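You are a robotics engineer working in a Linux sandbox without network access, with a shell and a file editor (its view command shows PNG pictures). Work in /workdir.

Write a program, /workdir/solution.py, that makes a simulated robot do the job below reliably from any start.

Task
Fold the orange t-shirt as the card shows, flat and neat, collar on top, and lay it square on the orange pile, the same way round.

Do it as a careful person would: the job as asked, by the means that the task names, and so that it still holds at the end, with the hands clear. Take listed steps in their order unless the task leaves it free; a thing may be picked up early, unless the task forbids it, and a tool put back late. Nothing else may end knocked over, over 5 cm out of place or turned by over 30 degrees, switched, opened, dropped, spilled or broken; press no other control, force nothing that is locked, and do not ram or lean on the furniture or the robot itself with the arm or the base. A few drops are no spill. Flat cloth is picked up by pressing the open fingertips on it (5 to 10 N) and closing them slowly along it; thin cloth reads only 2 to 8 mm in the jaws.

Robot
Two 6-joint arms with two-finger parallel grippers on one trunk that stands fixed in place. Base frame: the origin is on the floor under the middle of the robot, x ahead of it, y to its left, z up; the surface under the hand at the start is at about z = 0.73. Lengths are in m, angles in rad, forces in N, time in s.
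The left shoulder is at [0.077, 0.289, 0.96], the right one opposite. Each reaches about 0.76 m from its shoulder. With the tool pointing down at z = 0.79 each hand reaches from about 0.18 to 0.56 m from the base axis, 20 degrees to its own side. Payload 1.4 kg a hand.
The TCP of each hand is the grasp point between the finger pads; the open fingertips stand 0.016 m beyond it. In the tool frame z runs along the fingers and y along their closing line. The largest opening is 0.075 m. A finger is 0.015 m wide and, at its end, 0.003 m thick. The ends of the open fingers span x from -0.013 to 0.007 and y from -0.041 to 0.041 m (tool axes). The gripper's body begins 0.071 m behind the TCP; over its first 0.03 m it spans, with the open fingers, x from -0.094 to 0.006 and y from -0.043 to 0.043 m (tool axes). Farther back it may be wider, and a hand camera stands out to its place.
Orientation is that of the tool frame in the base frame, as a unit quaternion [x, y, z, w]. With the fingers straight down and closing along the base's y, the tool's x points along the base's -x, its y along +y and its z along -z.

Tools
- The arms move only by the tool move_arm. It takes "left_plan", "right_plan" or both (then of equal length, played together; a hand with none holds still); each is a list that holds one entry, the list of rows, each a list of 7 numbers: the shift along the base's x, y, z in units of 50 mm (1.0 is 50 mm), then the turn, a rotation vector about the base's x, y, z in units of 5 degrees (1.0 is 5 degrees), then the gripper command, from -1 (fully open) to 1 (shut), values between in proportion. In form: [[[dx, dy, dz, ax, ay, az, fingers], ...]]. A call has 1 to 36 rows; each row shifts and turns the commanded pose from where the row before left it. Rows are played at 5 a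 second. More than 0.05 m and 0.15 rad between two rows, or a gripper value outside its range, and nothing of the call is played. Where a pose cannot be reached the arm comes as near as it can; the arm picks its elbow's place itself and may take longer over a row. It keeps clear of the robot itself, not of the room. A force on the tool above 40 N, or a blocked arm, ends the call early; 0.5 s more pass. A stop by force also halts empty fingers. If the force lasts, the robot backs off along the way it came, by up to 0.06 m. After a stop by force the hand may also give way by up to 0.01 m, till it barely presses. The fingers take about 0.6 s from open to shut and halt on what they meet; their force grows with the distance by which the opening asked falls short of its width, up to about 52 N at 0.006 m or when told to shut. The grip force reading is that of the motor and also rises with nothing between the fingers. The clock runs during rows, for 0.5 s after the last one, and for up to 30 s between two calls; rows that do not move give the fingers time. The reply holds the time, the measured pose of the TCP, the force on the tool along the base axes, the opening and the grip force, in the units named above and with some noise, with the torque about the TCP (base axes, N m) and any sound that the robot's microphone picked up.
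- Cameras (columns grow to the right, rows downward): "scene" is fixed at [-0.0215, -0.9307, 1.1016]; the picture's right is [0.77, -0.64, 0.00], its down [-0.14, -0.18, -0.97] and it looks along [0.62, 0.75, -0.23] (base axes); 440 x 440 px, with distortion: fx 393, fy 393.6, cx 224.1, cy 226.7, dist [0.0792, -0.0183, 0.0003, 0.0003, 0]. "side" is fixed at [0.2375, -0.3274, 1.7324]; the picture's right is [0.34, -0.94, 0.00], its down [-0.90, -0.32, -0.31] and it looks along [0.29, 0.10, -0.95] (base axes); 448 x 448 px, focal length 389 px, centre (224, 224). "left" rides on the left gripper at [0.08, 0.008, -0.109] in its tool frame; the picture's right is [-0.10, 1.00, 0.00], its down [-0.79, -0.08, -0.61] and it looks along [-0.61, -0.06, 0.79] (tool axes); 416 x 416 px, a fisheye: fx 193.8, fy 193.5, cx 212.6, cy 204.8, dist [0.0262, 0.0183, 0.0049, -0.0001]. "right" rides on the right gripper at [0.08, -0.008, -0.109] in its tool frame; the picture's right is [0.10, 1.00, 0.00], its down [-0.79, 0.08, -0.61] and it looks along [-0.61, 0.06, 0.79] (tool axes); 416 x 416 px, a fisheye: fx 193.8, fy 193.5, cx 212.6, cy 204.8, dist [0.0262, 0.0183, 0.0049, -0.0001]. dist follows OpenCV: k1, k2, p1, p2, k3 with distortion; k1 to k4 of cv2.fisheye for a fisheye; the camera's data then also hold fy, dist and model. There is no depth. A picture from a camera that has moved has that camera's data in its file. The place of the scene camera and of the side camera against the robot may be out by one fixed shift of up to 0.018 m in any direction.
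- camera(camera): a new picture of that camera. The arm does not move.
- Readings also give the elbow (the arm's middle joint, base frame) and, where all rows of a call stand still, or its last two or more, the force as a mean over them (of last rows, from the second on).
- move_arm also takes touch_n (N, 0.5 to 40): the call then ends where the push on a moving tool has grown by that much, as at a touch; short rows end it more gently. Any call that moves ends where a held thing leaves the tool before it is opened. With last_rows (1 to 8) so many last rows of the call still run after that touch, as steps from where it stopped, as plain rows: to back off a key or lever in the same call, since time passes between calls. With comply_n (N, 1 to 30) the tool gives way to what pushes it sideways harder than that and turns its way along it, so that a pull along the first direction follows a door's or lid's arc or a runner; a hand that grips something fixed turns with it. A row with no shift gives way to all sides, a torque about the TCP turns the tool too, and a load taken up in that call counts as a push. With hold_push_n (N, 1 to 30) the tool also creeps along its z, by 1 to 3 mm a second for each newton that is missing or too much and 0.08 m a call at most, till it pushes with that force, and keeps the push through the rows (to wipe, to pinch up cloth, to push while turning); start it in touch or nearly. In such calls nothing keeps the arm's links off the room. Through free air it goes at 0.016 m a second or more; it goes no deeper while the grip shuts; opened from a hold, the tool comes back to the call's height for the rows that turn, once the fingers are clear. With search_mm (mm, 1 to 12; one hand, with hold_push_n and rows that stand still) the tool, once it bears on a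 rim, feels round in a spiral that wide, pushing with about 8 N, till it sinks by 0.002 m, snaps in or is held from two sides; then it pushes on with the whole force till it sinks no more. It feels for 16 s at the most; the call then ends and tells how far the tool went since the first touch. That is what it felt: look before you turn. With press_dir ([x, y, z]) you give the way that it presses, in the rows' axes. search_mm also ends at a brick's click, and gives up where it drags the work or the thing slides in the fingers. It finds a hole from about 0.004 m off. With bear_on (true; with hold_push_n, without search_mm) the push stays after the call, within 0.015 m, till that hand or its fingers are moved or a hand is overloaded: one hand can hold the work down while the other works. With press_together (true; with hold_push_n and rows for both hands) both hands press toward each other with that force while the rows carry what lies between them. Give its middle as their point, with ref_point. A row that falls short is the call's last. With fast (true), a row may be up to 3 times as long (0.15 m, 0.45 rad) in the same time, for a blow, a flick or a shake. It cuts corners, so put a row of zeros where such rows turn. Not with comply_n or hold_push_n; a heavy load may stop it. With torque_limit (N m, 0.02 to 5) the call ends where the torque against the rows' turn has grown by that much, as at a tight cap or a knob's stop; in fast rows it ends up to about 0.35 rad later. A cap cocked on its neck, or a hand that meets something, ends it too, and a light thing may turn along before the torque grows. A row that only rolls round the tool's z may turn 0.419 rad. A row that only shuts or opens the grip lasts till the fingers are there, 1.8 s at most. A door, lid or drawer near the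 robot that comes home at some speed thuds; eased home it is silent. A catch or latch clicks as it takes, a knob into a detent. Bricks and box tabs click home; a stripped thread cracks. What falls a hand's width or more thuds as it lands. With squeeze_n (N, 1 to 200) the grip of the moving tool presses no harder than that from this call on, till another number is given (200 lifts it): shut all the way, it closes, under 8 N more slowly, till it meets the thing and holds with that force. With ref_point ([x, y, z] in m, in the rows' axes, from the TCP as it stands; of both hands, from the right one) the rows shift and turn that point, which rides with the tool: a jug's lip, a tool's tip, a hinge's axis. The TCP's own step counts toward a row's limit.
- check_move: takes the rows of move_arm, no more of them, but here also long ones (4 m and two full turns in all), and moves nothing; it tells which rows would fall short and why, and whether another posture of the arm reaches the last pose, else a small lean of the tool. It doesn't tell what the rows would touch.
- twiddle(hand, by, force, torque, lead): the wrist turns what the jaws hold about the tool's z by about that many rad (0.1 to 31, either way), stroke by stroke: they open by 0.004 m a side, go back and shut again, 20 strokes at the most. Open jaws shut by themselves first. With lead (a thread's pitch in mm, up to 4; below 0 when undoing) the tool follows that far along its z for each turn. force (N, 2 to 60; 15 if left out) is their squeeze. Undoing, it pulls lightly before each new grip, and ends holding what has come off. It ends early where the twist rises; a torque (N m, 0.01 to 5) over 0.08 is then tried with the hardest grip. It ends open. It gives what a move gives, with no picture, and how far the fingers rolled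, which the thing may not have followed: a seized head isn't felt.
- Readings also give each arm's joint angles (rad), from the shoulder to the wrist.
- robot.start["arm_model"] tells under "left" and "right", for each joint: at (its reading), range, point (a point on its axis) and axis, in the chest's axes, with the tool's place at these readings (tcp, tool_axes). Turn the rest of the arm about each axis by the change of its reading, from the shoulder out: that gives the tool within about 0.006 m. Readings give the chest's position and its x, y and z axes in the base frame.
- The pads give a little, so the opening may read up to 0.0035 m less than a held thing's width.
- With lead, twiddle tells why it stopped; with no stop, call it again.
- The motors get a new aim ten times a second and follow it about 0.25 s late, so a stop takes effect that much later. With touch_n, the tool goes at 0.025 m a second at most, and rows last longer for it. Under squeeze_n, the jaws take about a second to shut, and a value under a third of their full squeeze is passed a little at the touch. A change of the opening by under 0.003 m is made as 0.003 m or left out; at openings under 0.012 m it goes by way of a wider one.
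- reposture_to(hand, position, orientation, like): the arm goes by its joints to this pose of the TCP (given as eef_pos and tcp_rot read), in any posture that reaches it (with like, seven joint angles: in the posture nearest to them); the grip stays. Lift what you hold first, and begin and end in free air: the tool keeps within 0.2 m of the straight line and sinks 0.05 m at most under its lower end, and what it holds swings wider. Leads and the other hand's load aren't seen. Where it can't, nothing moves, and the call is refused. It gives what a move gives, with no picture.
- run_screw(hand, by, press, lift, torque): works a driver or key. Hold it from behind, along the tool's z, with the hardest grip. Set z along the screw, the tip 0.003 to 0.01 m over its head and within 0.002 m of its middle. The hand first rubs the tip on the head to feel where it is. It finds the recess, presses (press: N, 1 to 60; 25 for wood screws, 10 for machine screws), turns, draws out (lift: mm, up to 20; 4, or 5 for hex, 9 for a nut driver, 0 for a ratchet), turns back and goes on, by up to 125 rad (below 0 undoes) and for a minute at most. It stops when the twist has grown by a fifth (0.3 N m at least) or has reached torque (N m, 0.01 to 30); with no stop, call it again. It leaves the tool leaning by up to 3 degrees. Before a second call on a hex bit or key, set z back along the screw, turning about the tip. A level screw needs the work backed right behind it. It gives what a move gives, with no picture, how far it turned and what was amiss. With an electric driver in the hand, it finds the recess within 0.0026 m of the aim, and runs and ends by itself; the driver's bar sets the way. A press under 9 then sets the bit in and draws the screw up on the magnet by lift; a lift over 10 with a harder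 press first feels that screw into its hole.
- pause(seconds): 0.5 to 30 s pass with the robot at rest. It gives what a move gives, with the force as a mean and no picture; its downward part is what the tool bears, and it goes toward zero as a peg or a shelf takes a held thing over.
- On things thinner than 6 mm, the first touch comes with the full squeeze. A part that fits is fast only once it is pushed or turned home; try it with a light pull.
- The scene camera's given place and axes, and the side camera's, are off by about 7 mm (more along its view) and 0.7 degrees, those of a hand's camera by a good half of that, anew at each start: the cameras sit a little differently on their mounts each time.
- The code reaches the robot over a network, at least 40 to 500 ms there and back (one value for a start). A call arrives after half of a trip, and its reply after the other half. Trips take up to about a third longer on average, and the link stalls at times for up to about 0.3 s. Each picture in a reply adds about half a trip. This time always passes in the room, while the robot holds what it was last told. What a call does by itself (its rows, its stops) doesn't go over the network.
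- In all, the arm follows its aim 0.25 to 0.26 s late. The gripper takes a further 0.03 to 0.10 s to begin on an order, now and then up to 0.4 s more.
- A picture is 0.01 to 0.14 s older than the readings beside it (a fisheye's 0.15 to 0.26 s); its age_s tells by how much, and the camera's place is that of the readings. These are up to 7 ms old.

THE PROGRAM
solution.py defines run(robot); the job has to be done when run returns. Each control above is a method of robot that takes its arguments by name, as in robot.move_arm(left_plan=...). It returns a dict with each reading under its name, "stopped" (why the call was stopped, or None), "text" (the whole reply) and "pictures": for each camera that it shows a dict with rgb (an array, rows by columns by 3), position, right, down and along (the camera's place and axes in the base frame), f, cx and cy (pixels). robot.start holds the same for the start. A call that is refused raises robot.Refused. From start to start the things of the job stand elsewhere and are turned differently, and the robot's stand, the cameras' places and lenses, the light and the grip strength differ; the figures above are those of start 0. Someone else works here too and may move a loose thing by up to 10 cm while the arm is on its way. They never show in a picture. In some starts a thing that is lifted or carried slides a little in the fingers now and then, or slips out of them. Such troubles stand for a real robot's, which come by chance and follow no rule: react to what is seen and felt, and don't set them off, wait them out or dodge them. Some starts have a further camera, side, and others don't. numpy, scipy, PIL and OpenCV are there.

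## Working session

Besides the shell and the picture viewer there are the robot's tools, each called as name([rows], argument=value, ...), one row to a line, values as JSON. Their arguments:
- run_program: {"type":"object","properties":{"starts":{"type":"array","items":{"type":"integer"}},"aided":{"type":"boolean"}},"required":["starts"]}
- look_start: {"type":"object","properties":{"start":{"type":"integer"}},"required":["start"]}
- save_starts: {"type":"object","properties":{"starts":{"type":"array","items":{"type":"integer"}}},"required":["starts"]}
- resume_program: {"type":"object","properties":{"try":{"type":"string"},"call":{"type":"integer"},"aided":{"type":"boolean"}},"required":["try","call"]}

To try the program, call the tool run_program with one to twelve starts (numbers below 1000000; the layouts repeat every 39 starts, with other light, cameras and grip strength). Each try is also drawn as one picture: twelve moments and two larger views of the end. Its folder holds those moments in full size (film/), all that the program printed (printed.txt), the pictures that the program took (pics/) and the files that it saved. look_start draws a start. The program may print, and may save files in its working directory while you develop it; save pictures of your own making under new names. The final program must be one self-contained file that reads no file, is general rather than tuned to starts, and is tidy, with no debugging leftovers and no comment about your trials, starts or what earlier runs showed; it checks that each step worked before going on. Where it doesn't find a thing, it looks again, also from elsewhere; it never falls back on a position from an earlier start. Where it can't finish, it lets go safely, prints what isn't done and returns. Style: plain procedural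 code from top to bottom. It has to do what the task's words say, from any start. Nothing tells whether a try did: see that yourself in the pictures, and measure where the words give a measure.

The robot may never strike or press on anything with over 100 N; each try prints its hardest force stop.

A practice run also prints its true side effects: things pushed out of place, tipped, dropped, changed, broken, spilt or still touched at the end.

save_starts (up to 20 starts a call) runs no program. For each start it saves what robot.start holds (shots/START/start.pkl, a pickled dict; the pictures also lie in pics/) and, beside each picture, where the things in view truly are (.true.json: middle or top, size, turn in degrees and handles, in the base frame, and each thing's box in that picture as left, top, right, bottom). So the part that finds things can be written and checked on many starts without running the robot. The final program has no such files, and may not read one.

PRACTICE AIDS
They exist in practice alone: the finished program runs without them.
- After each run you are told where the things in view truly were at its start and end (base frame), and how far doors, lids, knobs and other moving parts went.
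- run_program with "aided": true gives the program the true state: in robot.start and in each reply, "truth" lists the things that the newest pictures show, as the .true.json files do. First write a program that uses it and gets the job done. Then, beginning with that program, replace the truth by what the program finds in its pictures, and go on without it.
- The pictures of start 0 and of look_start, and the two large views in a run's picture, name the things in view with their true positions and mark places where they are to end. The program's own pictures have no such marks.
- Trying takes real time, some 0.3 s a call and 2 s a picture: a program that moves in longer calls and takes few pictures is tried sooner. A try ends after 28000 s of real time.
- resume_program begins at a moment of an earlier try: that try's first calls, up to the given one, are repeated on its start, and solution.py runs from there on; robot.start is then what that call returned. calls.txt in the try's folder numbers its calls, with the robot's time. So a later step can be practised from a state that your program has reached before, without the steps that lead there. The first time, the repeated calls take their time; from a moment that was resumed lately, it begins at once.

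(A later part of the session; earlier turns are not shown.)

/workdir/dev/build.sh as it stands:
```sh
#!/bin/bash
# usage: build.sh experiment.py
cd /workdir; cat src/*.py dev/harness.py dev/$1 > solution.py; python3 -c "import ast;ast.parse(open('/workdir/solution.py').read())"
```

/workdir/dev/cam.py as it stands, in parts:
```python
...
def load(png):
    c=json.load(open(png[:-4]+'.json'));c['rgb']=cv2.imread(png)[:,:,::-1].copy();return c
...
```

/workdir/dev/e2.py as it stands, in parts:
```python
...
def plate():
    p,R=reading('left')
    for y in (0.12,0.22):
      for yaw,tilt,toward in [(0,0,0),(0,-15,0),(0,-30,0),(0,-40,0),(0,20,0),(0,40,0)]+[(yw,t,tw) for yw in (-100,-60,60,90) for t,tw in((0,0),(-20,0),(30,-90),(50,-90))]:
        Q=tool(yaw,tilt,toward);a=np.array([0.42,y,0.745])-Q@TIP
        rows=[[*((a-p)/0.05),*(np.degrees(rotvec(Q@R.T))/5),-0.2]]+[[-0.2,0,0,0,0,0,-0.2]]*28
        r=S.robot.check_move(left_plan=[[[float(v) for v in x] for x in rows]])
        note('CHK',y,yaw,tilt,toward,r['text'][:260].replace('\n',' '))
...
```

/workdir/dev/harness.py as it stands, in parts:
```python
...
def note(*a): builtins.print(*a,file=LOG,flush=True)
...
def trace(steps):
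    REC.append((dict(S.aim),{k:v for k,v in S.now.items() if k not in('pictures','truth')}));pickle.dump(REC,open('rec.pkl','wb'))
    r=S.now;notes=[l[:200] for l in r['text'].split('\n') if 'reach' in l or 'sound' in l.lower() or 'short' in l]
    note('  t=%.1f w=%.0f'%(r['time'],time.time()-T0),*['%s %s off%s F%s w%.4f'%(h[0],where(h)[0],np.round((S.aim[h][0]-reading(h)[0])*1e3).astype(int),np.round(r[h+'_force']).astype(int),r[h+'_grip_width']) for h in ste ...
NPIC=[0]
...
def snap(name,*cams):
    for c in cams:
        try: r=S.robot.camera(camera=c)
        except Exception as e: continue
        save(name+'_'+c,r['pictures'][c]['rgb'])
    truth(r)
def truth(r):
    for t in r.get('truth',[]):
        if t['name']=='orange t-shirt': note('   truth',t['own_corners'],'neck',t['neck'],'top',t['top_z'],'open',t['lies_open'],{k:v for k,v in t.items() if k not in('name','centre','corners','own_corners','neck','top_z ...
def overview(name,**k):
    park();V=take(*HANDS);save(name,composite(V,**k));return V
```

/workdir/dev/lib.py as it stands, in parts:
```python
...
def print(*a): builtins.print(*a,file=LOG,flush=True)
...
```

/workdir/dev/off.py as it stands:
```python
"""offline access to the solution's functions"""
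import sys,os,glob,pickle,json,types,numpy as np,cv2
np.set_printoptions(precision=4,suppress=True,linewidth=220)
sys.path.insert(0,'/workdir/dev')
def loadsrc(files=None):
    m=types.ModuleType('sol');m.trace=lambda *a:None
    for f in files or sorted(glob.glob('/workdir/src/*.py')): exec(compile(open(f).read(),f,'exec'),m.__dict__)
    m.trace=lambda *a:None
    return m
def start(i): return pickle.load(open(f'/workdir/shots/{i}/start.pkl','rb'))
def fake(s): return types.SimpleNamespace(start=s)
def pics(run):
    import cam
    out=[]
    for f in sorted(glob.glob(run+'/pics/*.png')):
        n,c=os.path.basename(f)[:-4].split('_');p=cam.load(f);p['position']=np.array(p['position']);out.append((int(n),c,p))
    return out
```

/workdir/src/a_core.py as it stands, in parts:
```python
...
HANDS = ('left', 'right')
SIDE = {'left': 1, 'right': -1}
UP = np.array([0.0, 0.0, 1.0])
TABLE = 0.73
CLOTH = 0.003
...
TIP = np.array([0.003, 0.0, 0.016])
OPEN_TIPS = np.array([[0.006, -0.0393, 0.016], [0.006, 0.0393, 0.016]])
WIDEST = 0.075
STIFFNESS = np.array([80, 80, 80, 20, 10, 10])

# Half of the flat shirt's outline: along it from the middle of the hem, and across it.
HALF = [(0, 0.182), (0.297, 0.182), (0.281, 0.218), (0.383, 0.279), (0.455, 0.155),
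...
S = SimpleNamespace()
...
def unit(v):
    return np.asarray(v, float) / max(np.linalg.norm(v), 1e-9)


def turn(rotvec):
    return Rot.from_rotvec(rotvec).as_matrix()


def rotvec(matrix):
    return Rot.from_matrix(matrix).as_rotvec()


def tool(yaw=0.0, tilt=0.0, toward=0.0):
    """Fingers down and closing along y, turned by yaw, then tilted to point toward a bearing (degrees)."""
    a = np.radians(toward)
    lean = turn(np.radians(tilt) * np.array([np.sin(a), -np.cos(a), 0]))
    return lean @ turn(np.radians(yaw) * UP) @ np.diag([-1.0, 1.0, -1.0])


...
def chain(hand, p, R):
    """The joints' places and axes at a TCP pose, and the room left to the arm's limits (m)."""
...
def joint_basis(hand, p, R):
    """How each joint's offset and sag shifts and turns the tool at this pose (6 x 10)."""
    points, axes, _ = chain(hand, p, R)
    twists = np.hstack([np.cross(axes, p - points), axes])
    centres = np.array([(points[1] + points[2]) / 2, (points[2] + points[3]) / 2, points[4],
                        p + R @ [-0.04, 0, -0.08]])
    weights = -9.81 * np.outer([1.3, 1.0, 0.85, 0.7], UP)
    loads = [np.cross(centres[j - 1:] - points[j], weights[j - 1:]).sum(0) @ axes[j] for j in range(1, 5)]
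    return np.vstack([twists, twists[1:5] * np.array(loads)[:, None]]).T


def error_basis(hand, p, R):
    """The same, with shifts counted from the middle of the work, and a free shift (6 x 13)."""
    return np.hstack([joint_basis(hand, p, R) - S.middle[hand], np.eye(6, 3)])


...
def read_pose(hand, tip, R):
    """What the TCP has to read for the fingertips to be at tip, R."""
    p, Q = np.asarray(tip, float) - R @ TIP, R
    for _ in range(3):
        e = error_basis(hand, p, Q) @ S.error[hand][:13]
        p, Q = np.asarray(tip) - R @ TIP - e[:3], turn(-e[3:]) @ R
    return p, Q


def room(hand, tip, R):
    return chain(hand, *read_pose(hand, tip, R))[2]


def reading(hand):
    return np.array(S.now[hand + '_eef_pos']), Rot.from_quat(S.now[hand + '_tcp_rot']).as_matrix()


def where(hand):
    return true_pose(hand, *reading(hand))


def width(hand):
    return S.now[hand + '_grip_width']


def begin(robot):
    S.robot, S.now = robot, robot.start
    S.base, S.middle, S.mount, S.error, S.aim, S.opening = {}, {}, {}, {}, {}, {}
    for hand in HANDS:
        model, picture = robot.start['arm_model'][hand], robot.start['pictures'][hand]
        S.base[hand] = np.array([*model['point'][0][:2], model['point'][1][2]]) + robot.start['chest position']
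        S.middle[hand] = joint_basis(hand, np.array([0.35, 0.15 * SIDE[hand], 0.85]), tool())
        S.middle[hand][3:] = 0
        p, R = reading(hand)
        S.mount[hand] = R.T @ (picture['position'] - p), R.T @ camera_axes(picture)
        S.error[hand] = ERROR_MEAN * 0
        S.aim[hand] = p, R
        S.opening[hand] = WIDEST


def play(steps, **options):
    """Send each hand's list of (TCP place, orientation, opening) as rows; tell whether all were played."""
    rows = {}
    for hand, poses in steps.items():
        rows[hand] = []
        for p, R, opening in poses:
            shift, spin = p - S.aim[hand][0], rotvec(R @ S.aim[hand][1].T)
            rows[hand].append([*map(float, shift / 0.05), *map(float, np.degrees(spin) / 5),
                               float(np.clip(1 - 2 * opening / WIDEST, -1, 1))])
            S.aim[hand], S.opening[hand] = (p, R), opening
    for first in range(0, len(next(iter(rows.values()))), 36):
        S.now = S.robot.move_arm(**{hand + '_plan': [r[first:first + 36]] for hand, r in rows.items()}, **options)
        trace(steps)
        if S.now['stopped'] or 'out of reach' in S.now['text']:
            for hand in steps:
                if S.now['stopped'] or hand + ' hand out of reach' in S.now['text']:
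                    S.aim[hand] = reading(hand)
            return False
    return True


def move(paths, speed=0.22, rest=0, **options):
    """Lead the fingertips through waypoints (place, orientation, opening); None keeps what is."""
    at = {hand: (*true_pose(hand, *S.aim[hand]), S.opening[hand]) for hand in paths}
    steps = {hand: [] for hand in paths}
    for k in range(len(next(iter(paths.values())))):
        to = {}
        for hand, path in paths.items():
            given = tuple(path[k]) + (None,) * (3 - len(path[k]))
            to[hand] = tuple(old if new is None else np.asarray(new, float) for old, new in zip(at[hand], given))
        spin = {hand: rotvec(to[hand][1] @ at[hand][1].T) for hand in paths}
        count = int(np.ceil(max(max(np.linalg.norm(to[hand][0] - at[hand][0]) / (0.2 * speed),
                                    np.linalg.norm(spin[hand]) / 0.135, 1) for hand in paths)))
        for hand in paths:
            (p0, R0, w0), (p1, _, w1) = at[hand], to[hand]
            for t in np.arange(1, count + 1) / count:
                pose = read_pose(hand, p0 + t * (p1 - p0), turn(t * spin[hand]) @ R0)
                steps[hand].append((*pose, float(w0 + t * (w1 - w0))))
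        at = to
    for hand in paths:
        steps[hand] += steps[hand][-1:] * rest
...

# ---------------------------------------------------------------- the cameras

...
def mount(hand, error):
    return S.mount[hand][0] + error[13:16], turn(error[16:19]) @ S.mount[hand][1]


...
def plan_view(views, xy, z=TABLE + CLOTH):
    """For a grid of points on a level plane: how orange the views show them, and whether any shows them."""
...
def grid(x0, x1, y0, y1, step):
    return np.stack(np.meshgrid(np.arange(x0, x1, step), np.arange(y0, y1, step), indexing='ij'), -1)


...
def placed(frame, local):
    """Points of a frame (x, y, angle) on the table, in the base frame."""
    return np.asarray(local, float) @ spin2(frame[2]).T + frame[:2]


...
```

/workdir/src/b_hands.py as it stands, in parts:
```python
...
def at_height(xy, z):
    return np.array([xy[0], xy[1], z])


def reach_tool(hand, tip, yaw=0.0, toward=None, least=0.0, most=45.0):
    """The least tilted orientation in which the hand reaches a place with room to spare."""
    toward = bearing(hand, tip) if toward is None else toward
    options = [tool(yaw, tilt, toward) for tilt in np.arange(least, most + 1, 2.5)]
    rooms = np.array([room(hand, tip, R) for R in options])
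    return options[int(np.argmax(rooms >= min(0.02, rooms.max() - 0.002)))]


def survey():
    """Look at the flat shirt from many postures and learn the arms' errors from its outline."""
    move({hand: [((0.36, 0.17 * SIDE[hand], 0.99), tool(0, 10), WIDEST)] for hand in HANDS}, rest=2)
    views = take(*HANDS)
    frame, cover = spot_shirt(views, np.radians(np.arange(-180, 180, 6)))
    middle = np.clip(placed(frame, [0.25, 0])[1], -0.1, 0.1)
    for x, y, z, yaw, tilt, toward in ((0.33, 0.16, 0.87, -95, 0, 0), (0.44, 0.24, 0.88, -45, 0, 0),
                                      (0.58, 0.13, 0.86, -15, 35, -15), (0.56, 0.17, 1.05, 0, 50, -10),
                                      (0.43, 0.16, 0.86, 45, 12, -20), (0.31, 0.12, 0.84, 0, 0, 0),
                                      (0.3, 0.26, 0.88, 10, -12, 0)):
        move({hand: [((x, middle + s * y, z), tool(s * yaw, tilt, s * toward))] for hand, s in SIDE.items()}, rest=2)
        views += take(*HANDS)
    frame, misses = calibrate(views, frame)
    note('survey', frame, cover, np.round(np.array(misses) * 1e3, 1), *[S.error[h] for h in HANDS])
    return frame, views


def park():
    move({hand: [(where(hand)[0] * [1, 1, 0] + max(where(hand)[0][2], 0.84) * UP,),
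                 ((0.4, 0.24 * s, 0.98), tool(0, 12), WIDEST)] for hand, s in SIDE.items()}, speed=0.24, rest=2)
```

View /tmp/s.png

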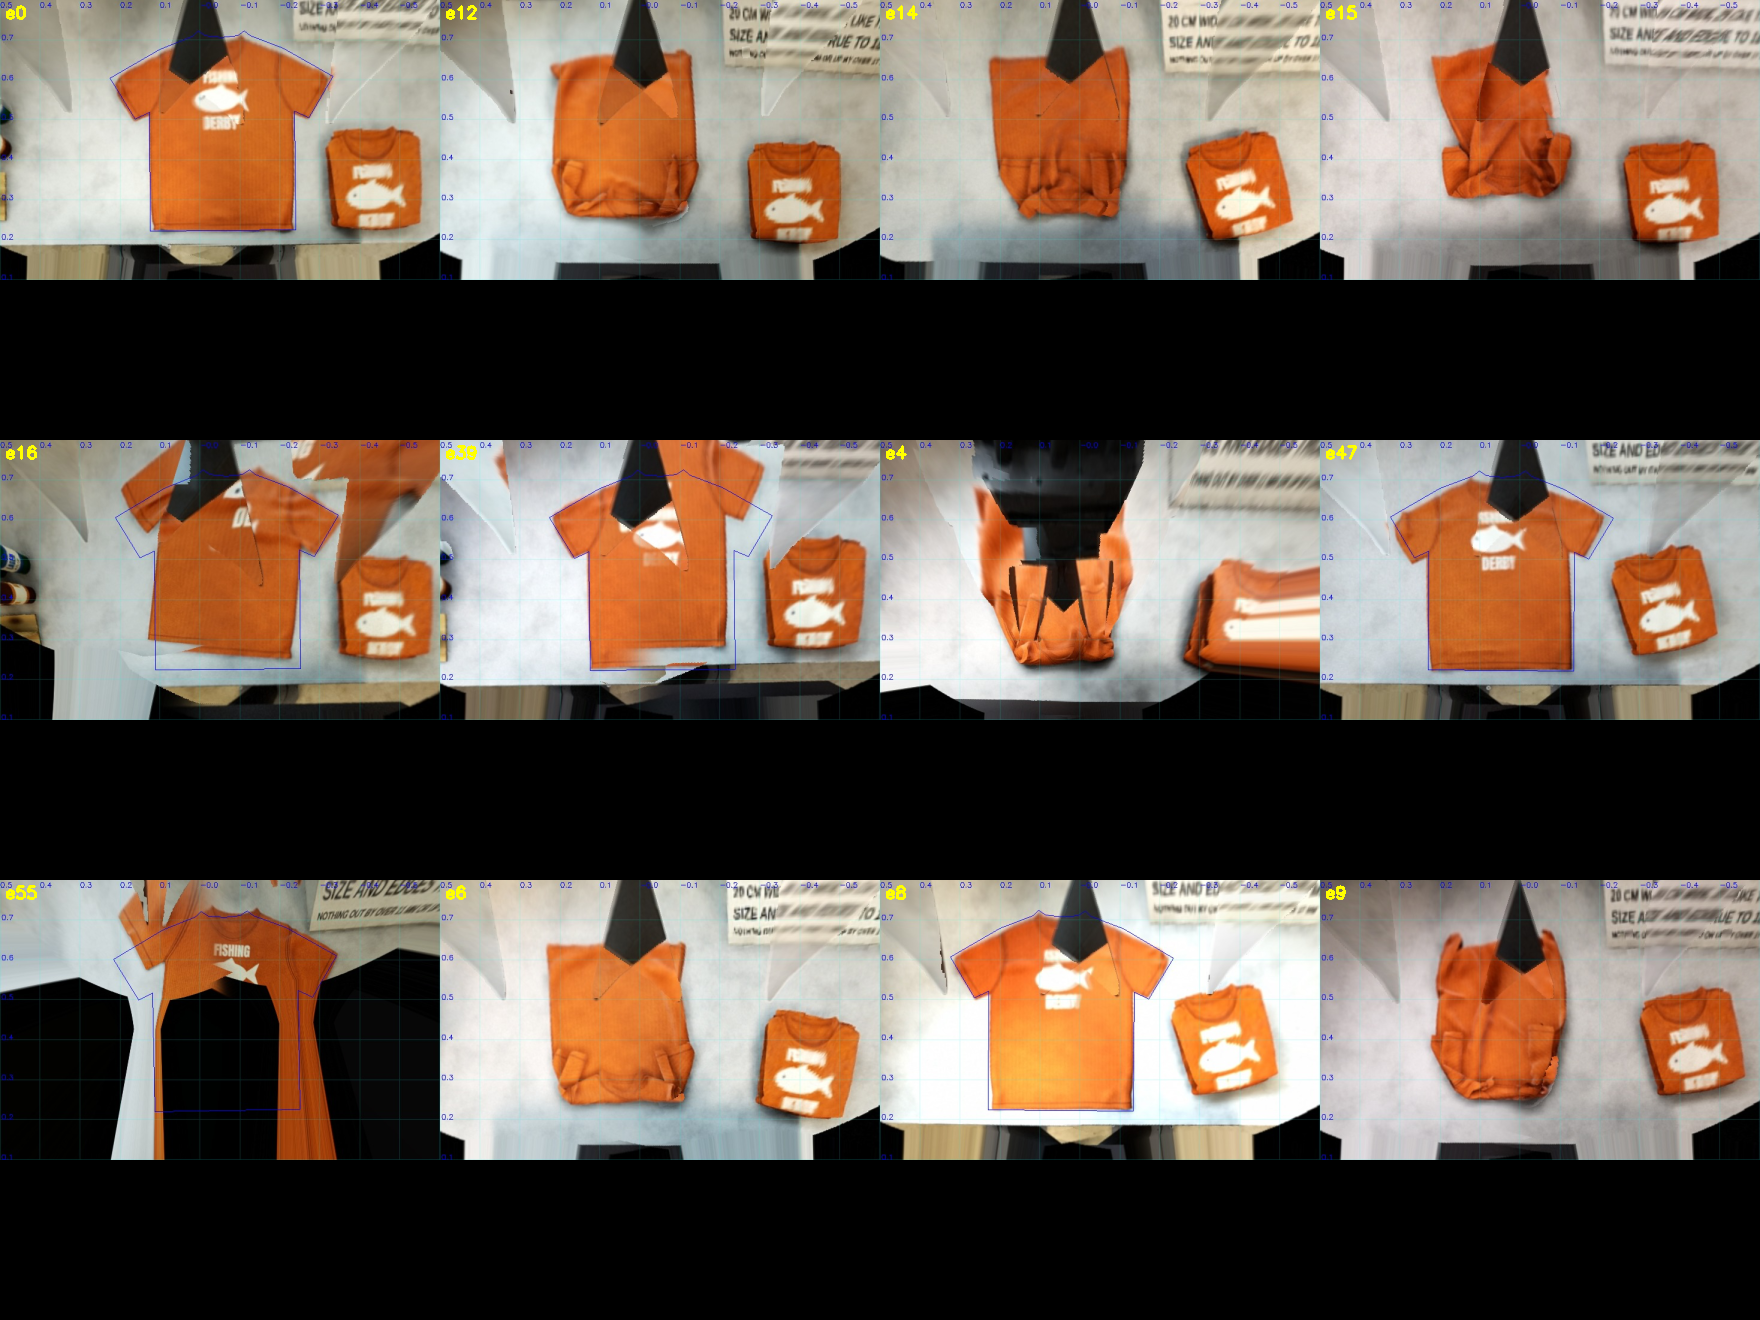

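```bash
cd /workdir; python3 - <<'E'
import re
s=open('src/a_core.py').read()
a=s.index('def play(');b=s.index('# ---------------------------------------------------------------- the cameras')
new='''def play(steps, **options):
    """Send each hand's list of (TCP place, orientation, opening) as rows; tell whether all were played."""
    rows = {hand: [] for hand in steps}
    for poses in zip(*steps.values()):
        shifts = [np.r_[(p - S.aim[hand][0]) / 0.05, np.degrees(rotvec(R @ S.aim[hand][1].T)) / 5]
                  for hand, (p, R, _) in zip(steps, poses)]
        parts = 1 + int(max(max(np.linalg.norm(d[:3]) / 0.99, np.linalg.norm(d[3:]) / 1.7) for d in shifts))
        for hand, shift, (p, R, opening) in zip(steps, shifts, poses):
            rows[hand] += [[*map(float, shift / parts), float(np.clip(1 - 2 * opening / WIDEST, -1, 1))]] * parts
            S.aim[hand], S.opening[hand] = (p, R), opening
    for first in range(0, len(next(iter(rows.values()))), 36):
        S.now = S.robot.move_arm(**{hand + '_plan': [r[first:first + 36]] for hand, r in rows.items()}, **options)
        trace(steps)
        if S.now['stopped'] or 'out of reach' in S.now['text']:
            for hand in steps:
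                if S.now['stopped'] or hand + ' hand out of reach' in S.now['text']:
                    S.aim[hand] = reading(hand)
            return False
    return True


def jacobian(hand, p, R):
    points, axes, _ = chain(hand, p, R)
    return np.hstack([np.cross(axes, p - points), axes]).T


def joint_change(hand, old, new):
    """The change of the joint angles between two TCP poses that lie close together."""
    twist = np.r_[new[0] - old[0], rotvec(new[1] @ old[1].T)]
    return np.linalg.lstsq(jacobian(hand, *old), twist, rcond=1e-3)[0]


def give(hand, p, R, push):
    """How far the joints give way when the fingertips push down with a force."""
    return -push * jacobian(hand, p + R @ TIP - R @ [0, 0, 0], R)[2] / STIFFNESS if push else np.zeros(6)


def move(paths, speed=0.22, rest=0, **options):
    """Lead the fingertips through waypoints (place, orientation, opening, push); None keeps the last one's."""
    at, last, lead, bounds, steps = {}, {}, {}, {}, {}
    for hand in paths:
        at[hand], last[hand], steps[hand] = (*where(hand), S.opening[hand], S.goal[hand][3]), reading(hand), []
        lead[hand] = joint_change(hand, last[hand], S.aim[hand]) - give(hand, *last[hand], S.goal[hand][3])
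        bounds[hand] = np.clip(lead[hand], -1.6 * FRICTION, -FRICTION), np.clip(lead[hand], FRICTION, 1.6 * FRICTION)
    for waypoints in zip(*paths.values()):
        for hand, given in zip(paths, waypoints):
            S.goal[hand] = tuple(old if new is None else np.asarray(new, float)
                                 for old, new in zip(S.goal[hand], (*given, None, None, None)))
        spin = {hand: rotvec(S.goal[hand][1] @ at[hand][1].T) for hand in paths}
        count = int(np.ceil(max(max(np.linalg.norm(S.goal[hand][0] - at[hand][0]) / (0.2 * speed),
                                    np.linalg.norm(spin[hand]) / 0.13, abs(S.goal[hand][3] - at[hand][3]) / 4.1, 1)
                                for hand in paths)))
        for hand in paths:
            (p0, R0, w0, f0), (p1, _, w1, f1) = at[hand], S.goal[hand]
            for t in np.arange(1, count + 1) / count:
                p, R = read_pose(hand, p0 + t * (p1 - p0), turn(t * spin[hand]) @ R0)
                lead[hand] = np.clip(lead[hand] + 2 * joint_change(hand, last[hand], (p, R)), *bounds[hand])
                ahead = jacobian(hand, p, R) @ (lead[hand] + give(hand, p, R, f0 + t * (f1 - f0)))
                steps[hand].append((p + ahead[:3], turn(ahead[3:]) @ R, float(w0 + t * (w1 - w0))))
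                last[hand] = p, R
            at[hand] = S.goal[hand]
    for hand in paths:
        steps[hand] += steps[hand][-1:] * rest
    return play(steps, **options)


def settle(hands, tolerance=0.003, tries=2):
    """Work off what the soft joints leave between the fingertips and their goals."""
    for _ in range(tries):
        off = [hand for hand in hands if np.linalg.norm(where(hand)[0] - S.goal[hand][0]) > tolerance]
        if off:
            move({hand: [S.goal[hand]] for hand in off}, rest=1)


'''
new=new.replace('''    return -push * jacobian(hand, p + R @ TIP - R @ [0, 0, 0], R)[2] / STIFFNESS if push else np.zeros(6)
''','''    points, axes, _ = chain(hand, p, R)
    return -push * np.cross(axes, p + R @ TIP - points)[:, 2] / STIFFNESS
''')
s=s[:a]+new+s[b:]
s=s.replace("STIFFNESS = np.array([80, 80, 80, 20, 10, 10])\n","STIFFNESS = np.array([80, 80, 80, 20, 10, 10])\nFRICTION = np.radians([0.3, 1.05, 0.85, 0.75, 0.5, 0.65])\n")
s=s.replace("S.base, S.middle, S.mount, S.error, S.aim, S.opening = {}, {}, {}, {}, {}, {}","S.base, S.middle, S.mount, S.error, S.aim, S.opening, S.goal = ({} for _ in range(7))")
s=s.replace("        S.opening[hand] = WIDEST\n","        S.opening[hand] = WIDEST\n        S.goal[hand] = (*where(hand), WIDEST, 0.0)\n")
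open('src/a_core.py','w').write(s)
h=open('dev/harness.py').read()
h=h.replace("'%s %s off%s F%s w%.4f'%(h[0],where(h)[0],np.round((S.aim[h][0]-reading(h)[0])*1e3).astype(int)","'%s %s err%s F%s w%.4f'%(h[0],where(h)[0],np.round((where(h)[0]-S.goal[h][0])*1e3).astype(int)")
open('dev/harness.py','w').write(h)
E
cat > dev/mock.py <<'E'
"""dry run of solution.py on an ideal robot: prints the room to limits for each call"""
import sys;sys.path.insert(0,'/workdir/dev')
from off import *
from scipy.spatial.transform import Rotation as Rot
class Mock:
    class Refused(Exception): pass
    def __init__(s,m,n):
        s.m=m;s.start=start(n);s.r=dict(s.start);s.aim={h:(np.array(s.r[h+'_eef_pos']),Rot.from_quat(s.r[h+'_tcp_rot']).as_matrix()) for h in m.HANDS};s.n=0
    def move_arm(s,**k):
        m=s.m;s.r=dict(s.r,stopped=None,text='');out=[]
        for h in m.HANDS:
            if h+'_plan' not in k: continue
            rows=k[h+'_plan'][0];p,R=s.aim[h];rm=9;cz=9;pl=9
            for r in rows:
                assert np.linalg.norm(r[:3])<=1 and np.linalg.norm(r[3:6])*5<=8.59
                p=p+np.array(r[:3])*.05;R=m.turn(np.radians(r[3:6])*5)@R;rm=min(rm,m.chain(h,p,R)[2])
                c=p+R@[0.08,0,-0.109];cz=min(cz,c[2])
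                if c[2]<0.91: pl=min(pl,c[0])
            s.aim[h]=p,R;s.r[h+'_eef_pos']=p;s.r[h+'_tcp_rot']=Rot.from_matrix(R).as_quat();s.r[h+'_grip_width']=max(0.003,(1-rows[-1][6])/2*.075)
            if rm<0.005 or cz<0.765 or pl<0.19: out.append('%s to %s room %.3f camz %.3f camx %.3f'%(h,m.S.goal[h][0],rm,cz,pl))
        s.r['time']+=0.2*len(rows)+0.8;s.n+=1
        if out: print('  call',s.n,*out)
        return s.r
    def camera(s,camera): return s.start
    def pause(s,seconds): s.r['time']+=seconds;return s.r
def dry(n,frame=None):
    os.makedirs('/tmp/dry_start%d'%n,exist_ok=True);os.chdir('/tmp/dry_start%d'%n)
    m=types.ModuleType('sol');exec(compile(open('/workdir/solution.py').read(),'solution.py','exec'),m.__dict__)
    t=json.load(open(glob.glob('/workdir/shots/%d/pics/*scene.true.json'%(n%39))[0]))['things'];t=[x for x in t if x['name']=='orange t-shirt'][0]
    fr=np.array([t['neck'][0]-0.484,t['neck'][1],0]);m.survey=lambda:(fr,[]);m.save=lambda *a:0;m.DRY=True;m.trace=lambda *a:0
    r=Mock(m,n%39);print('start',n,fr);m.run(r);print('  time %.0f calls %d'%(r.r['time'],r.n))
if __name__=='__main__':
    for n in sys.argv[1:]: dry(int(n))
E
cat > dev/e4.py <<'E'
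DRY=False
def pinch(G,w,force=8,n=5,over=0.80):
    move({h:[(at_height(p,over),R,w,0),(at_height(p,0.765),),(at_height(p,0.745),)] for h,(p,R) in G.items()},rest=1)
    settle(G,tries=1)
    move({h:[(at_height(p,0.733),),(None,None,None,force)] for h,(p,R) in G.items()},rest=1)
    play({h:[(S.aim[h][0]-1e-4*k*UP,S.aim[h][1],x) for k,x in enumerate(list(np.linspace(w,0,n+1)[1:])+[0],1)] for h in G})
    for h in G: S.goal[h]=(*where(h),0.0,S.goal[h][3])
    note('PINCH',force,w,[(h,where(h)[0]-at_height(G[h][0],0.733),width(h)) for h in G])
def seq(*W): return {h:[w[h] for w in W] for h in W[0]}
def near_edge(V,y):
    xy=grid(0.12,0.6,y-0.006,y+0.006,0.002);cl,seen=plan_view(V,xy);p=cl.mean(1)>0.5
    return xy[np.argmax(p),0,0]
def flipE(frame,yaw1,yaw2,x0=0.235):
    c=frame[1]+0.03;xf=0.255
    G={h:(placed(frame,[xf,s*(0.169 if yaw1 else 0.157)]),tool(-s*yaw1)) for h,s in SIDE.items()}
    pinch(G,0.04);yy=(where('left')[0][1]-where('right')[0][1])/2+0.002
    def wp(x,z,tilt,yw=yaw1,*a): return {h:((x,c+s*yy,z),tool(-s*yw,tilt),*a) for h,s in SIDE.items()}
    move(seq(wp(frame[0]+xf,0.76,0,yaw1,0,0),wp(frame[0]+xf-0.03,0.92,5),wp(0.33,1.02,15),wp(x0,1.02,15)),speed=0.16,rest=3);snap('hang','scene')
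    move(seq(wp(x0+0.01,0.99,12),wp(x0+0.245,0.76,0),wp(x0+0.255,0.748,0)),speed=0.16)
    move({h:[(None,None,0.03),(None,),(where(h)[0]+[0,0,0.08],)] for h in HANDS},speed=0.15)
    V=overview('half');snap('half','scene')
    xs={h:near_edge(V,c+s*0.155) if not DRY else 0.235 for h,s in SIDE.items()};note('hem',xs)
    G={h:((xs[h]+(0.022 if yaw2 else 0.015),c+s*(0.169 if yaw2 else 0.157)),tool(-s*yaw2,0 if yaw2 else -20)) for h,s in SIDE.items()}
    pinch(G,0.04);yy=(where('left')[0][1]-where('right')[0][1])/2+0.002;xh=np.mean(list(xs.values()))
    xe=min(xh+0.46,0.73 if yaw2 else 0.695)
    move(seq(wp(xh+0.03,0.77,0 if yaw2 else -15,yaw2,0,0),wp(xh+0.15,0.88,0,yaw2),wp(xh+0.26,0.93,15,yaw2),wp(xe-0.07,0.85,40,yaw2),wp(xe,0.775,57 if yaw2 else 45,yaw2)),speed=0.18,rest=1);snap('laid','scene')
    if yaw2: move(seq(wp(xe+0.005,0.765,60,yaw2,0.03),wp(xe+0.01,0.76,62,yaw2),wp(xe+0.04,0.765,65,yaw2),wp(xe+0.03,0.84,65,yaw2)),speed=0.12)
    else: move({h:[(None,None,0.04),(None,),(where(h)[0]+[0,0,0.08],)] for h in HANDS},speed=0.15)
def flipA(frame,force,w):
    c=frame[1]+0.07;x,y=0.372,0.247
    G={h:(placed(frame,[x,s*y]),reach_tool(h,at_height(placed(frame,[x,s*y]),0.735),toward=0)) for h,s in SIDE.items()}
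    pinch(G,0.04);yy=(where('left')[0][1]-where('right')[0][1])/2
    def wp(x,z,tilt,*a): return {h:((x,c+s*yy,z),tool(0,tilt),*a) for h,s in SIDE.items()}
    move(seq(wp(0.57,0.90,50,0,0),wp(0.62,1.08,75),wp(0.70,0.76+x,88)),rest=2)
    move(seq(wp(0.56,0.62+x,70),wp(0.42,0.48+x,50),wp(0.355,0.755,38)),speed=0.18)
    move({h:[(None,None,0.03),(None,),(where(h)[0]+[0,0,0.08],)] for h in HANDS},speed=0.15)
    overview('half')
    P=(0.58,c+0.06);move({'left':[(at_height(P,0.8),tool(0,30,-20),0.06),(at_height(P,0.733),),(None,None,None,12)]})
    for y0,y1 in((-0.0,0),):
        move({'right':[((0.485,c-0.03+y0,0.82),tool(0,0),w),((0.485,c-0.03+y0,0.733),),(None,None,None,force),((0.33,c+y1,0.733),tool(0,-5))]},speed=0.12);snap('mid','scene','left')
        move({'right':[((0.23,c+y1,0.733),tool(0,-22)),((0.24,c+y1,0.78),None,None,0),((0.33,c-0.1,0.85),tool())]},speed=0.1)
    move({'left':[(at_height(P,0.8),None,None,0)]})
def side_fold(frame,h,part,style):
    s=SIDE[h];line=0.097
    x,y={'sleeve':(0.372,0.247),'cuff':(0.338,0.225),'hem':(0.018,0.157),'pit':(0.28,0.157)}[part]
    if style=='edge': y+=0.01
    p=placed(frame,[x,s*y]);q=placed(frame,[x,s*(2*line-y-0.015)]);r=y-line
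    def pitch(p):
        if part=='hem': return -20
        return next((t for t in range(0,46,3) if room(h,at_height(p,0.735),tool(0,t))>0.02),45)
    def R(p,roll): return turn(np.radians(roll*s)*np.array([1,0,0]))@tool(0,pitch(p))
    pinch({h:(p,R(p,0))},0.04)
    p=where(h)[0][:2];roll=0 if style=='plain' else 30
    if part=='hem': roll/=2
    def pt(t,z): return at_height(p+t*(q-p),0.733+z)
    path=[(pt(0.05,0.015+0.1*r),R(p,0),0,0),(pt(0.3,0.01+0.65*r),R(p,roll*.2)),(pt(0.55,0.01+0.8*r),R(q,roll*.5)),(pt(0.8,0.015+0.55*r),R(q,roll*.8)),(pt(1,0.025),R(q,roll))]
    move({h:path},speed=0.15,rest=1);note('HOLD',h,part,width(h));snap(h+part,h)
    d=unit(at_height(q-p,0))
    if style=='plain': move({h:[(pt(1,0.024),None,0.035),(pt(1,0.023),),(pt(1,0.022),),(pt(1,0.1),)]},speed=0.15)
    else: move({h:[(pt(1,0.02),None,0.025),(pt(1,0.019),),(pt(1,0.019)+0.015*d,),(pt(1,0.022)+0.05*d,),(pt(1,0.1)+0.05*d,)]},speed=0.1)
def hem_up(frame,yaw):
    c=frame[1];xh=frame[0];yy=0.075
    G={h:((xh+(0.024 if yaw else 0.018),c+s*yy),turn(np.radians(-s*(0 if yaw==0 else 20))*np.array([1,0,0]))@tool(-s*yaw,0 if yaw else -20)) for h,s in SIDE.items()}
    pinch(G,0.045)
    def wp(x,z,tilt,*a): return {h:((x,c+s*yy,z),turn(np.radians(-s*(0 if yaw==0 else 15))*np.array([1,0,0]))@tool(-s*yaw,tilt),*a) for h,s in SIDE.items()}
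    xe=min(xh+0.455,0.675)
    move(seq(wp(xh+0.04,0.77,0 if yaw else -15,0,0),wp(xh+0.15,0.88,0),wp(xh+0.26,0.92,15),wp(xe-0.07,0.85,35),wp(xe,0.775,45)),speed=0.18,rest=1);snap('laid','scene')
    move(seq(wp(xe+0.002,0.77,45,0.03),wp(xe+0.003,0.768,45),wp(xe+0.02,0.77,50),wp(xe+0.02,0.85,55)),speed=0.1)
def run(robot):
    begin(robot)
    frame,views=survey();truth(robot.start)
    V={9:('E',90,90),12:('E',0,0),14:('E',90,0),8:('E',0,90),15:('A',3,0.075),19:('A',0.01,0.075),
       0:('S','plain',0),39:('S','wipe',0),47:('S','edge',90),16:('T','wipe',0),86:('T','plain',90),55:('U','wipe',0)}[START]
    if V[0]=='E': flipE(frame,*V[1:])
    elif V[0]=='A': flipA(frame,*V[1:])
    else:
        order={'S':(('sleeve','hem'),('hem','sleeve')),'T':(('cuff','hem'),('hem','cuff')),'U':(('pit','hem'),('hem','pit'))}[V[0]]
        for h,parts in zip(HANDS,order):
            for k,part in enumerate(parts):
                side_fold(frame,h,part,V[1])
                if k==0: snap(h+'1','scene')
            overview(h,x=(0.15,0.8),y=(frame[1]-0.325,frame[1]+0.325),res=0.0012)
        snap('sides','scene');hem_up(frame,V[2])
    overview('end');snap('end','scene')
E
sed -i 's/    move({hand: \[(where(hand)\[0\] \* \[1, 1, 0\] + max(where(hand)\[0\]\[2\], 0.84) \* UP,),/    move({hand: [(at_height(where(hand)[0], max(where(hand)[0][2], 0.84)), None, None, 0),/' src/b_hands.py
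dev/build.sh e4.py; python3 dev/mock.py 9 12 14 8 15 0 39 47 16 86 55
```

```text
start 9 [0.174 0.    0.   ]
  time 43 calls 15
start 12 [0.174 0.    0.   ]
  call 15 right to [ 0.4  -0.24  0.98] room 0.003 camz 0.895 camx 0.558
  time 37 calls 15
start 14 [0.174 0.    0.   ]
  call 15 right to [ 0.4  -0.24  0.98] room 0.003 camz 0.895 camx 0.558
  time 40 calls 15
start 8 [0.224 0.05  0.   ]
  call 7 right to [ 0.4878 -0.0927  0.8234] room 0.004 camz 0.876 camx 0.413
  call 8 right to [ 0.4  -0.24  0.98] room -0.010 camz 0.962 camx 9.000
  time 40 calls 15
start 15 [0.174 0.    0.   ]
  call 9 left to [0.58  0.13  0.733] room 0.066 camz 0.755 camx 0.416
  call 10 right to [0.33  0.07  0.733] room -0.057 camz 0.834 camx 0.261
  time 38 calls 13
start 0 [ 0.224 -0.05   0.   ]
  call 5 left to [ 0.596 -0.118  0.758] room -0.028 camz 0.787 camx 0.440
  call 6 left to [ 0.596 -0.118  0.833] room -0.036 camz 0.793 camx 0.454
  call 7 left to [0.242 0.107 0.745] room -0.017 camz 0.883 camx 0.210
  call 24 right to [0.596 0.018 0.758] room -0.015 camz 0.803 camx 0.450
  call 26 right to [ 0.4  -0.24  0.98] room 0.003 camz 0.891 camx 0.459
  call 31 left to [0.675 0.025 0.775] room -0.004 camz 0.803 camx 0.218
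  call 32 left to [0.695 0.025 0.85 ] room -0.005 camz 0.786 camx 0.530
  call 33 left to [0.4  0.24 0.98] room 0.003 camz 0.861 camx 0.519
  time 79 calls 33
start 39 [ 0.224 -0.05   0.   ]
  call 5 left to [ 0.596 -0.118  0.758] room -0.106 camz 0.771 camx 0.440
  call 6 left to [ 0.6004 -0.1678  0.833 ] room -0.156 camz 0.795 camx 0.454
  call 7 left to [0.242 0.107 0.745] room -0.131 camz 0.883 camx 0.210
  call 12 left to [ 0.2421 -0.078   0.833 ] room -0.058 camz 0.888 camx 0.210
  call 13 left to [0.4  0.24 0.98] room -0.062 camz 0.980 camx 9.000
  call 24 right to [0.596 0.018 0.758] room -0.052 camz 0.786 camx 0.448
  call 25 right to [0.6004 0.0678 0.833 ] room -0.099 camz 0.806 camx 0.458
  call 26 right to [ 0.4  -0.24  0.98] room -0.104 camz 0.895 camx 0.462
  call 31 left to [0.675 0.025 0.775] room -0.004 camz 0.803 camx 0.218
  call 32 left to [0.695 0.025 0.85 ] room -0.005 camz 0.786 camx 0.530
  call 33 left to [0.4  0.24 0.98] room 0.003 camz 0.861 camx 0.519
  time 83 calls 33
start 47 [0.224 0.05  0.   ]
  call 5 left to [ 0.596 -0.028  0.758] room -0.047 camz 0.780 camx 0.445
  call 6 left to [ 0.6001 -0.0778  0.833 ] room -0.095 camz 0.799 camx 0.456
  call 7 left to [0.242 0.217 0.745] room -0.068 camz 0.884 camx 0.209
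  call 13 left to [0.4  0.24 0.98] room 0.004 camz 0.978 camx 9.000
  call 19 right to [0.2427 0.088  0.833 ] room -0.057 camz 0.888 camx 0.210
  call 20 right to [ 0.596 -0.207  0.745] room -0.049 camz 0.829 camx 0.436
  call 24 right to [0.596 0.128 0.758] room -0.114 camz 0.771 camx 0.441
  call 25 right to [0.6003 0.1778 0.833 ] room -0.164 camz 0.795 camx 0.454
  call 26 right to [ 0.4  -0.24  0.98] room -0.169 camz 0.884 camx 0.441
  time 85 calls 33
start 16 [ 0.224 -0.05   0.   ]
  call 5 left to [ 0.562 -0.096  0.758] room -0.069 camz 0.772 camx 0.408
  call 6 left to [ 0.5662 -0.1458  0.833 ] room -0.119 camz 0.794 camx 0.420
  call 7 left to [0.242 0.107 0.745] room -0.095 camz 0.883 camx 0.210
  call 12 left to [ 0.2421 -0.078   0.833 ] room -0.058 camz 0.888 camx 0.210
  call 13 left to [0.4  0.24 0.98] room -0.062 camz 0.980 camx 9.000
  call 24 right to [ 0.562 -0.004  0.758] room -0.049 camz 0.805 camx 0.424
  call 25 right to [0.5663 0.0458 0.833 ] room -0.098 camz 0.823 camx 0.433
  call 26 right to [ 0.4  -0.24  0.98] room -0.103 camz 0.909 camx 0.436
  call 31 left to [0.675 0.025 0.775] room -0.004 camz 0.803 camx 0.218
  call 32 left to [0.695 0.025 0.85 ] room -0.005 camz 0.786 camx 0.530
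  call 33 left to [0.4  0.24 0.98] room 0.003 camz 0.861 camx 0.519
  time 82 calls 33
start 86 [0.224 0.05  0.   ]
  call 5 left to [0.562 0.004 0.758] room -0.008 camz 0.824 camx 0.426
  call 24 right to [0.562 0.096 0.758] room -0.022 camz 0.788 camx 0.408
  call 25 right to [0.562 0.096 0.833] room 0.003 camz 0.791 camx 0.421
  call 26 right to [ 0.4  -0.24  0.98] room -0.001 camz 0.876 camx 0.412
  time 80 calls 33
start 55 [ 0.224 -0.05   0.   ]
  call 5 left to [ 0.504 -0.028  0.758] room -0.069 camz 0.824 camx 0.378
  call 6 left to [ 0.5093 -0.0777  0.833 ] room -0.119 camz 0.838 camx 0.389
  call 7 left to [0.242 0.107 0.745] room -0.085 camz 0.883 camx 0.210
  call 12 left to [ 0.2421 -0.078   0.833 ] room -0.058 camz 0.888 camx 0.210
  call 13 left to [0.4  0.24 0.98] room -0.062 camz 0.980 camx 9.000
  call 24 right to [ 0.504 -0.072  0.758] room -0.041 camz 0.846 camx 0.401
  call 25 right to [ 0.5099 -0.0223  0.833 ] room -0.086 camz 0.856 camx 0.411
  call 26 right to [ 0.4  -0.24  0.98] room -0.091 camz 0.940 camx 9.000
  call 31 left to [0.675 0.025 0.775] room -0.004 camz 0.803 camx 0.218
  call 32 left to [0.695 0.025 0.85 ] room -0.005 camz 0.786 camx 0.530
  call 33 left to [0.4  0.24 0.98] room 0.003 camz 0.861 camx 0.519
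  time 78 calls 33
```

```bash
cd /workdir; python3 - <<'E'
s=open('src/a_core.py').read()
old=s[s.index('def room(hand, tip, R):'):s.index('def reading(hand):')]
new='''def room(hand, tip, R):
    """What a pose leaves to the arm's limits and, for the hand's body and camera, to the table and the robot's plate."""
    camera = tip + R @ (S.mount[hand][0] - TIP)
    return min(chain(hand, *read_pose(hand, tip, R))[2], camera[2] - TABLE - 0.02, (tip + (BODY - TIP) @ R.T)[:, 2].min() - TABLE,
               max(camera[0] - PLATE[0], camera[2] - PLATE[1]) - 0.02)


def reachable(hand, tip, R, axes=None):
    """The orientation nearest to R in which the fingertips reach a place with room to spare."""
    axes = [[np.cos(a), np.sin(a), 0] for a in np.radians(np.arange(0, 360, 30))] if axes is None else axes
    best = room(hand, tip, R), R
    for angle in np.radians(np.arange(3, 76, 3)):
        if best[0] < 0.012:
            options = [turn(angle * np.asarray(axis)) @ R for axis in axes]
            best = max([best] + [(room(hand, tip, Q), Q) for Q in options], key=lambda option: option[0])
    return best[1]


'''
s=s.replace(old,new)
s=s.replace("WIDEST = 0.075\n","BODY = np.array([[x, y, -0.075] for x in (-0.094, 0.006) for y in (-0.043, 0.043)])\nPLATE = 0.165, 0.89\nWIDEST = 0.075\n",1)
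s=s.replace('''            S.goal[hand] = tuple(old if new is None else np.asarray(new, float)
                                 for old, new in zip(S.goal[hand], (*given, None, None, None)))
''','''            tip, R, opening, push = (old if new is None else np.asarray(new, float)
                                     for old, new in zip(S.goal[hand], (*given, None, None, None)))
            S.goal[hand] = tip, reachable(hand, tip, R), opening, push
''')
s=s.replace('''    for _ in range(3):
        e = error_basis(hand, p, Q)''','''    for _ in range(2):
        e = error_basis(hand, p, Q)''')
open('src/a_core.py','w').write(s)
s=open('src/b_hands.py').read()
old=s[s.index('def reach_tool'):s.index('def survey')]
new='''def level_tool(hand, xy, yaw=0.0, z=TABLE + CLOTH):
    """An orientation that reaches a place with both fingertips level, closing along y turned by yaw."""
    R = tool(yaw)
    return reachable(hand, at_height(xy, z), R, [R[:, 1], -R[:, 1]])


'''
s=s.replace(old,new);open('src/b_hands.py','w').write(s)
s=open('dev/e4.py').read()
s=s.replace("reach_tool(h,at_height(placed(frame,[x,s*y]),0.735),toward=0)","level_tool(h,placed(frame,[x,s*y]))")
s=s.replace("""    def pitch(p):
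        if part=='hem': return -20
        return next((t for t in range(0,46,3) if room(h,at_height(p,0.735),tool(0,t))>0.02),45)
    def R(p,roll): return turn(np.radians(roll*s)*np.array([1,0,0]))@tool(0,pitch(p))
""","""    R0=level_tool(h,p)
    def R(p,roll): return turn(np.radians(roll*s)*np.array([1,0,0]))@R0
""")
s=s.replace("turn(np.radians(-s*(0 if yaw==0 else 20))*np.array([1,0,0]))@tool(-s*yaw,0 if yaw else -20)","turn(np.radians(-s*(0 if yaw==0 else 20))*np.array([1,0,0]))@tool(-s*yaw,0 if yaw else -20)")
open('dev/e4.py','w').write(s)
E
dev/build.sh e4.py; time python3 dev/mock.py 9 12 8 15 0 39 47 16 86 55; python3 - <<'E'
import sys;sys.path.insert(0,'/workdir/dev')
from off import *
m=loadsrc();m.begin(fake(start(0)));import time
t=time.time()
for i in range(100): m.room('left',np.array([.5,.1,.75]),m.tool())
print((time.time()-t)/100)
for x in (0.2,0.22,0.24,0.26,0.28,0.3,0.5,0.6,0.66,0.7):
    R=m.level_tool('left',(x,0.157));print(x,np.degrees(np.arctan2(R[0,2],-R[2,2])).round(),round(m.room('left',np.array([x,.157,.733]),R),3))
E
```

```text
start 9 [0.174 0.    0.   ]
  time 43 calls 15
start 12 [0.174 0.    0.   ]
  time 37 calls 15
start 8 [0.224 0.05  0.   ]
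  time 40 calls 15
start 15 [0.174 0.    0.   ]
  call 9 left to [0.58  0.13  0.733] room 0.066 camz 0.755 camx 0.416
  time 38 calls 13
start 0 [ 0.224 -0.05   0.   ]
  call 32 left to [0.695 0.025 0.85 ] room 0.016 camz 0.764 camx 0.530
  time 78 calls 33
start 39 [ 0.224 -0.05   0.   ]
  call 6 left to [ 0.6004 -0.1678  0.833 ] room 0.017 camz 0.756 camx 0.447
  call 32 left to [0.695 0.025 0.85 ] room 0.016 camz 0.764 camx 0.530
  time 81 calls 33
start 47 [0.224 0.05  0.   ]
  call 6 left to [ 0.6005 -0.0778  0.833 ] room 0.014 camz 0.758 camx 0.452
  call 25 right to [0.6003 0.1778 0.833 ] room 0.014 camz 0.759 camx 0.448
  time 84 calls 33
start 16 [ 0.224 -0.05   0.   ]
  call 32 left to [0.695 0.025 0.85 ] room 0.016 camz 0.764 camx 0.530
  time 81 calls 33
start 86 [0.224 0.05  0.   ]
  time 79 calls 33
start 55 [ 0.224 -0.05   0.   ]
  call 32 left to [0.695 0.025 0.85 ] room 0.016 camz 0.764 camx 0.530
  time 77 calls 33
0.0005860042572021485
0.2 -33.0 0.018
0.22 -24.0 0.015
0.24 -15.0 0.013
0.26 -9.0 0.018
0.28 0.0 0.018
0.3 0.0 0.038
0.5 0.0 0.028
0.6 21.0 0.023
0.66 33.0 0.017
0.7 42.0 0.014
real	0m13.095s
user	0m12.723s
sys	0m0.714s
```

```bash
cd /workdir; python3 - <<'E'
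s=open('dev/e4.py').read()
s=s.replace("turn(np.radians(-s*(0 if yaw==0 else 20))*np.array([1,0,0]))@","").replace("turn(np.radians(-s*(0 if yaw==0 else 15))*np.array([1,0,0]))@","")
s=s.replace("tool(0,30,-20),0.06","tool(0,20),0.06")
open('dev/e4.py','w').write(s)
E
dev/build.sh e4.py; python3 dev/mock.py 15 86
```

```text
start 15 [0.174 0.    0.   ]
  time 38 calls 13
start 86 [0.224 0.05  0.   ]
  time 79 calls 33
```

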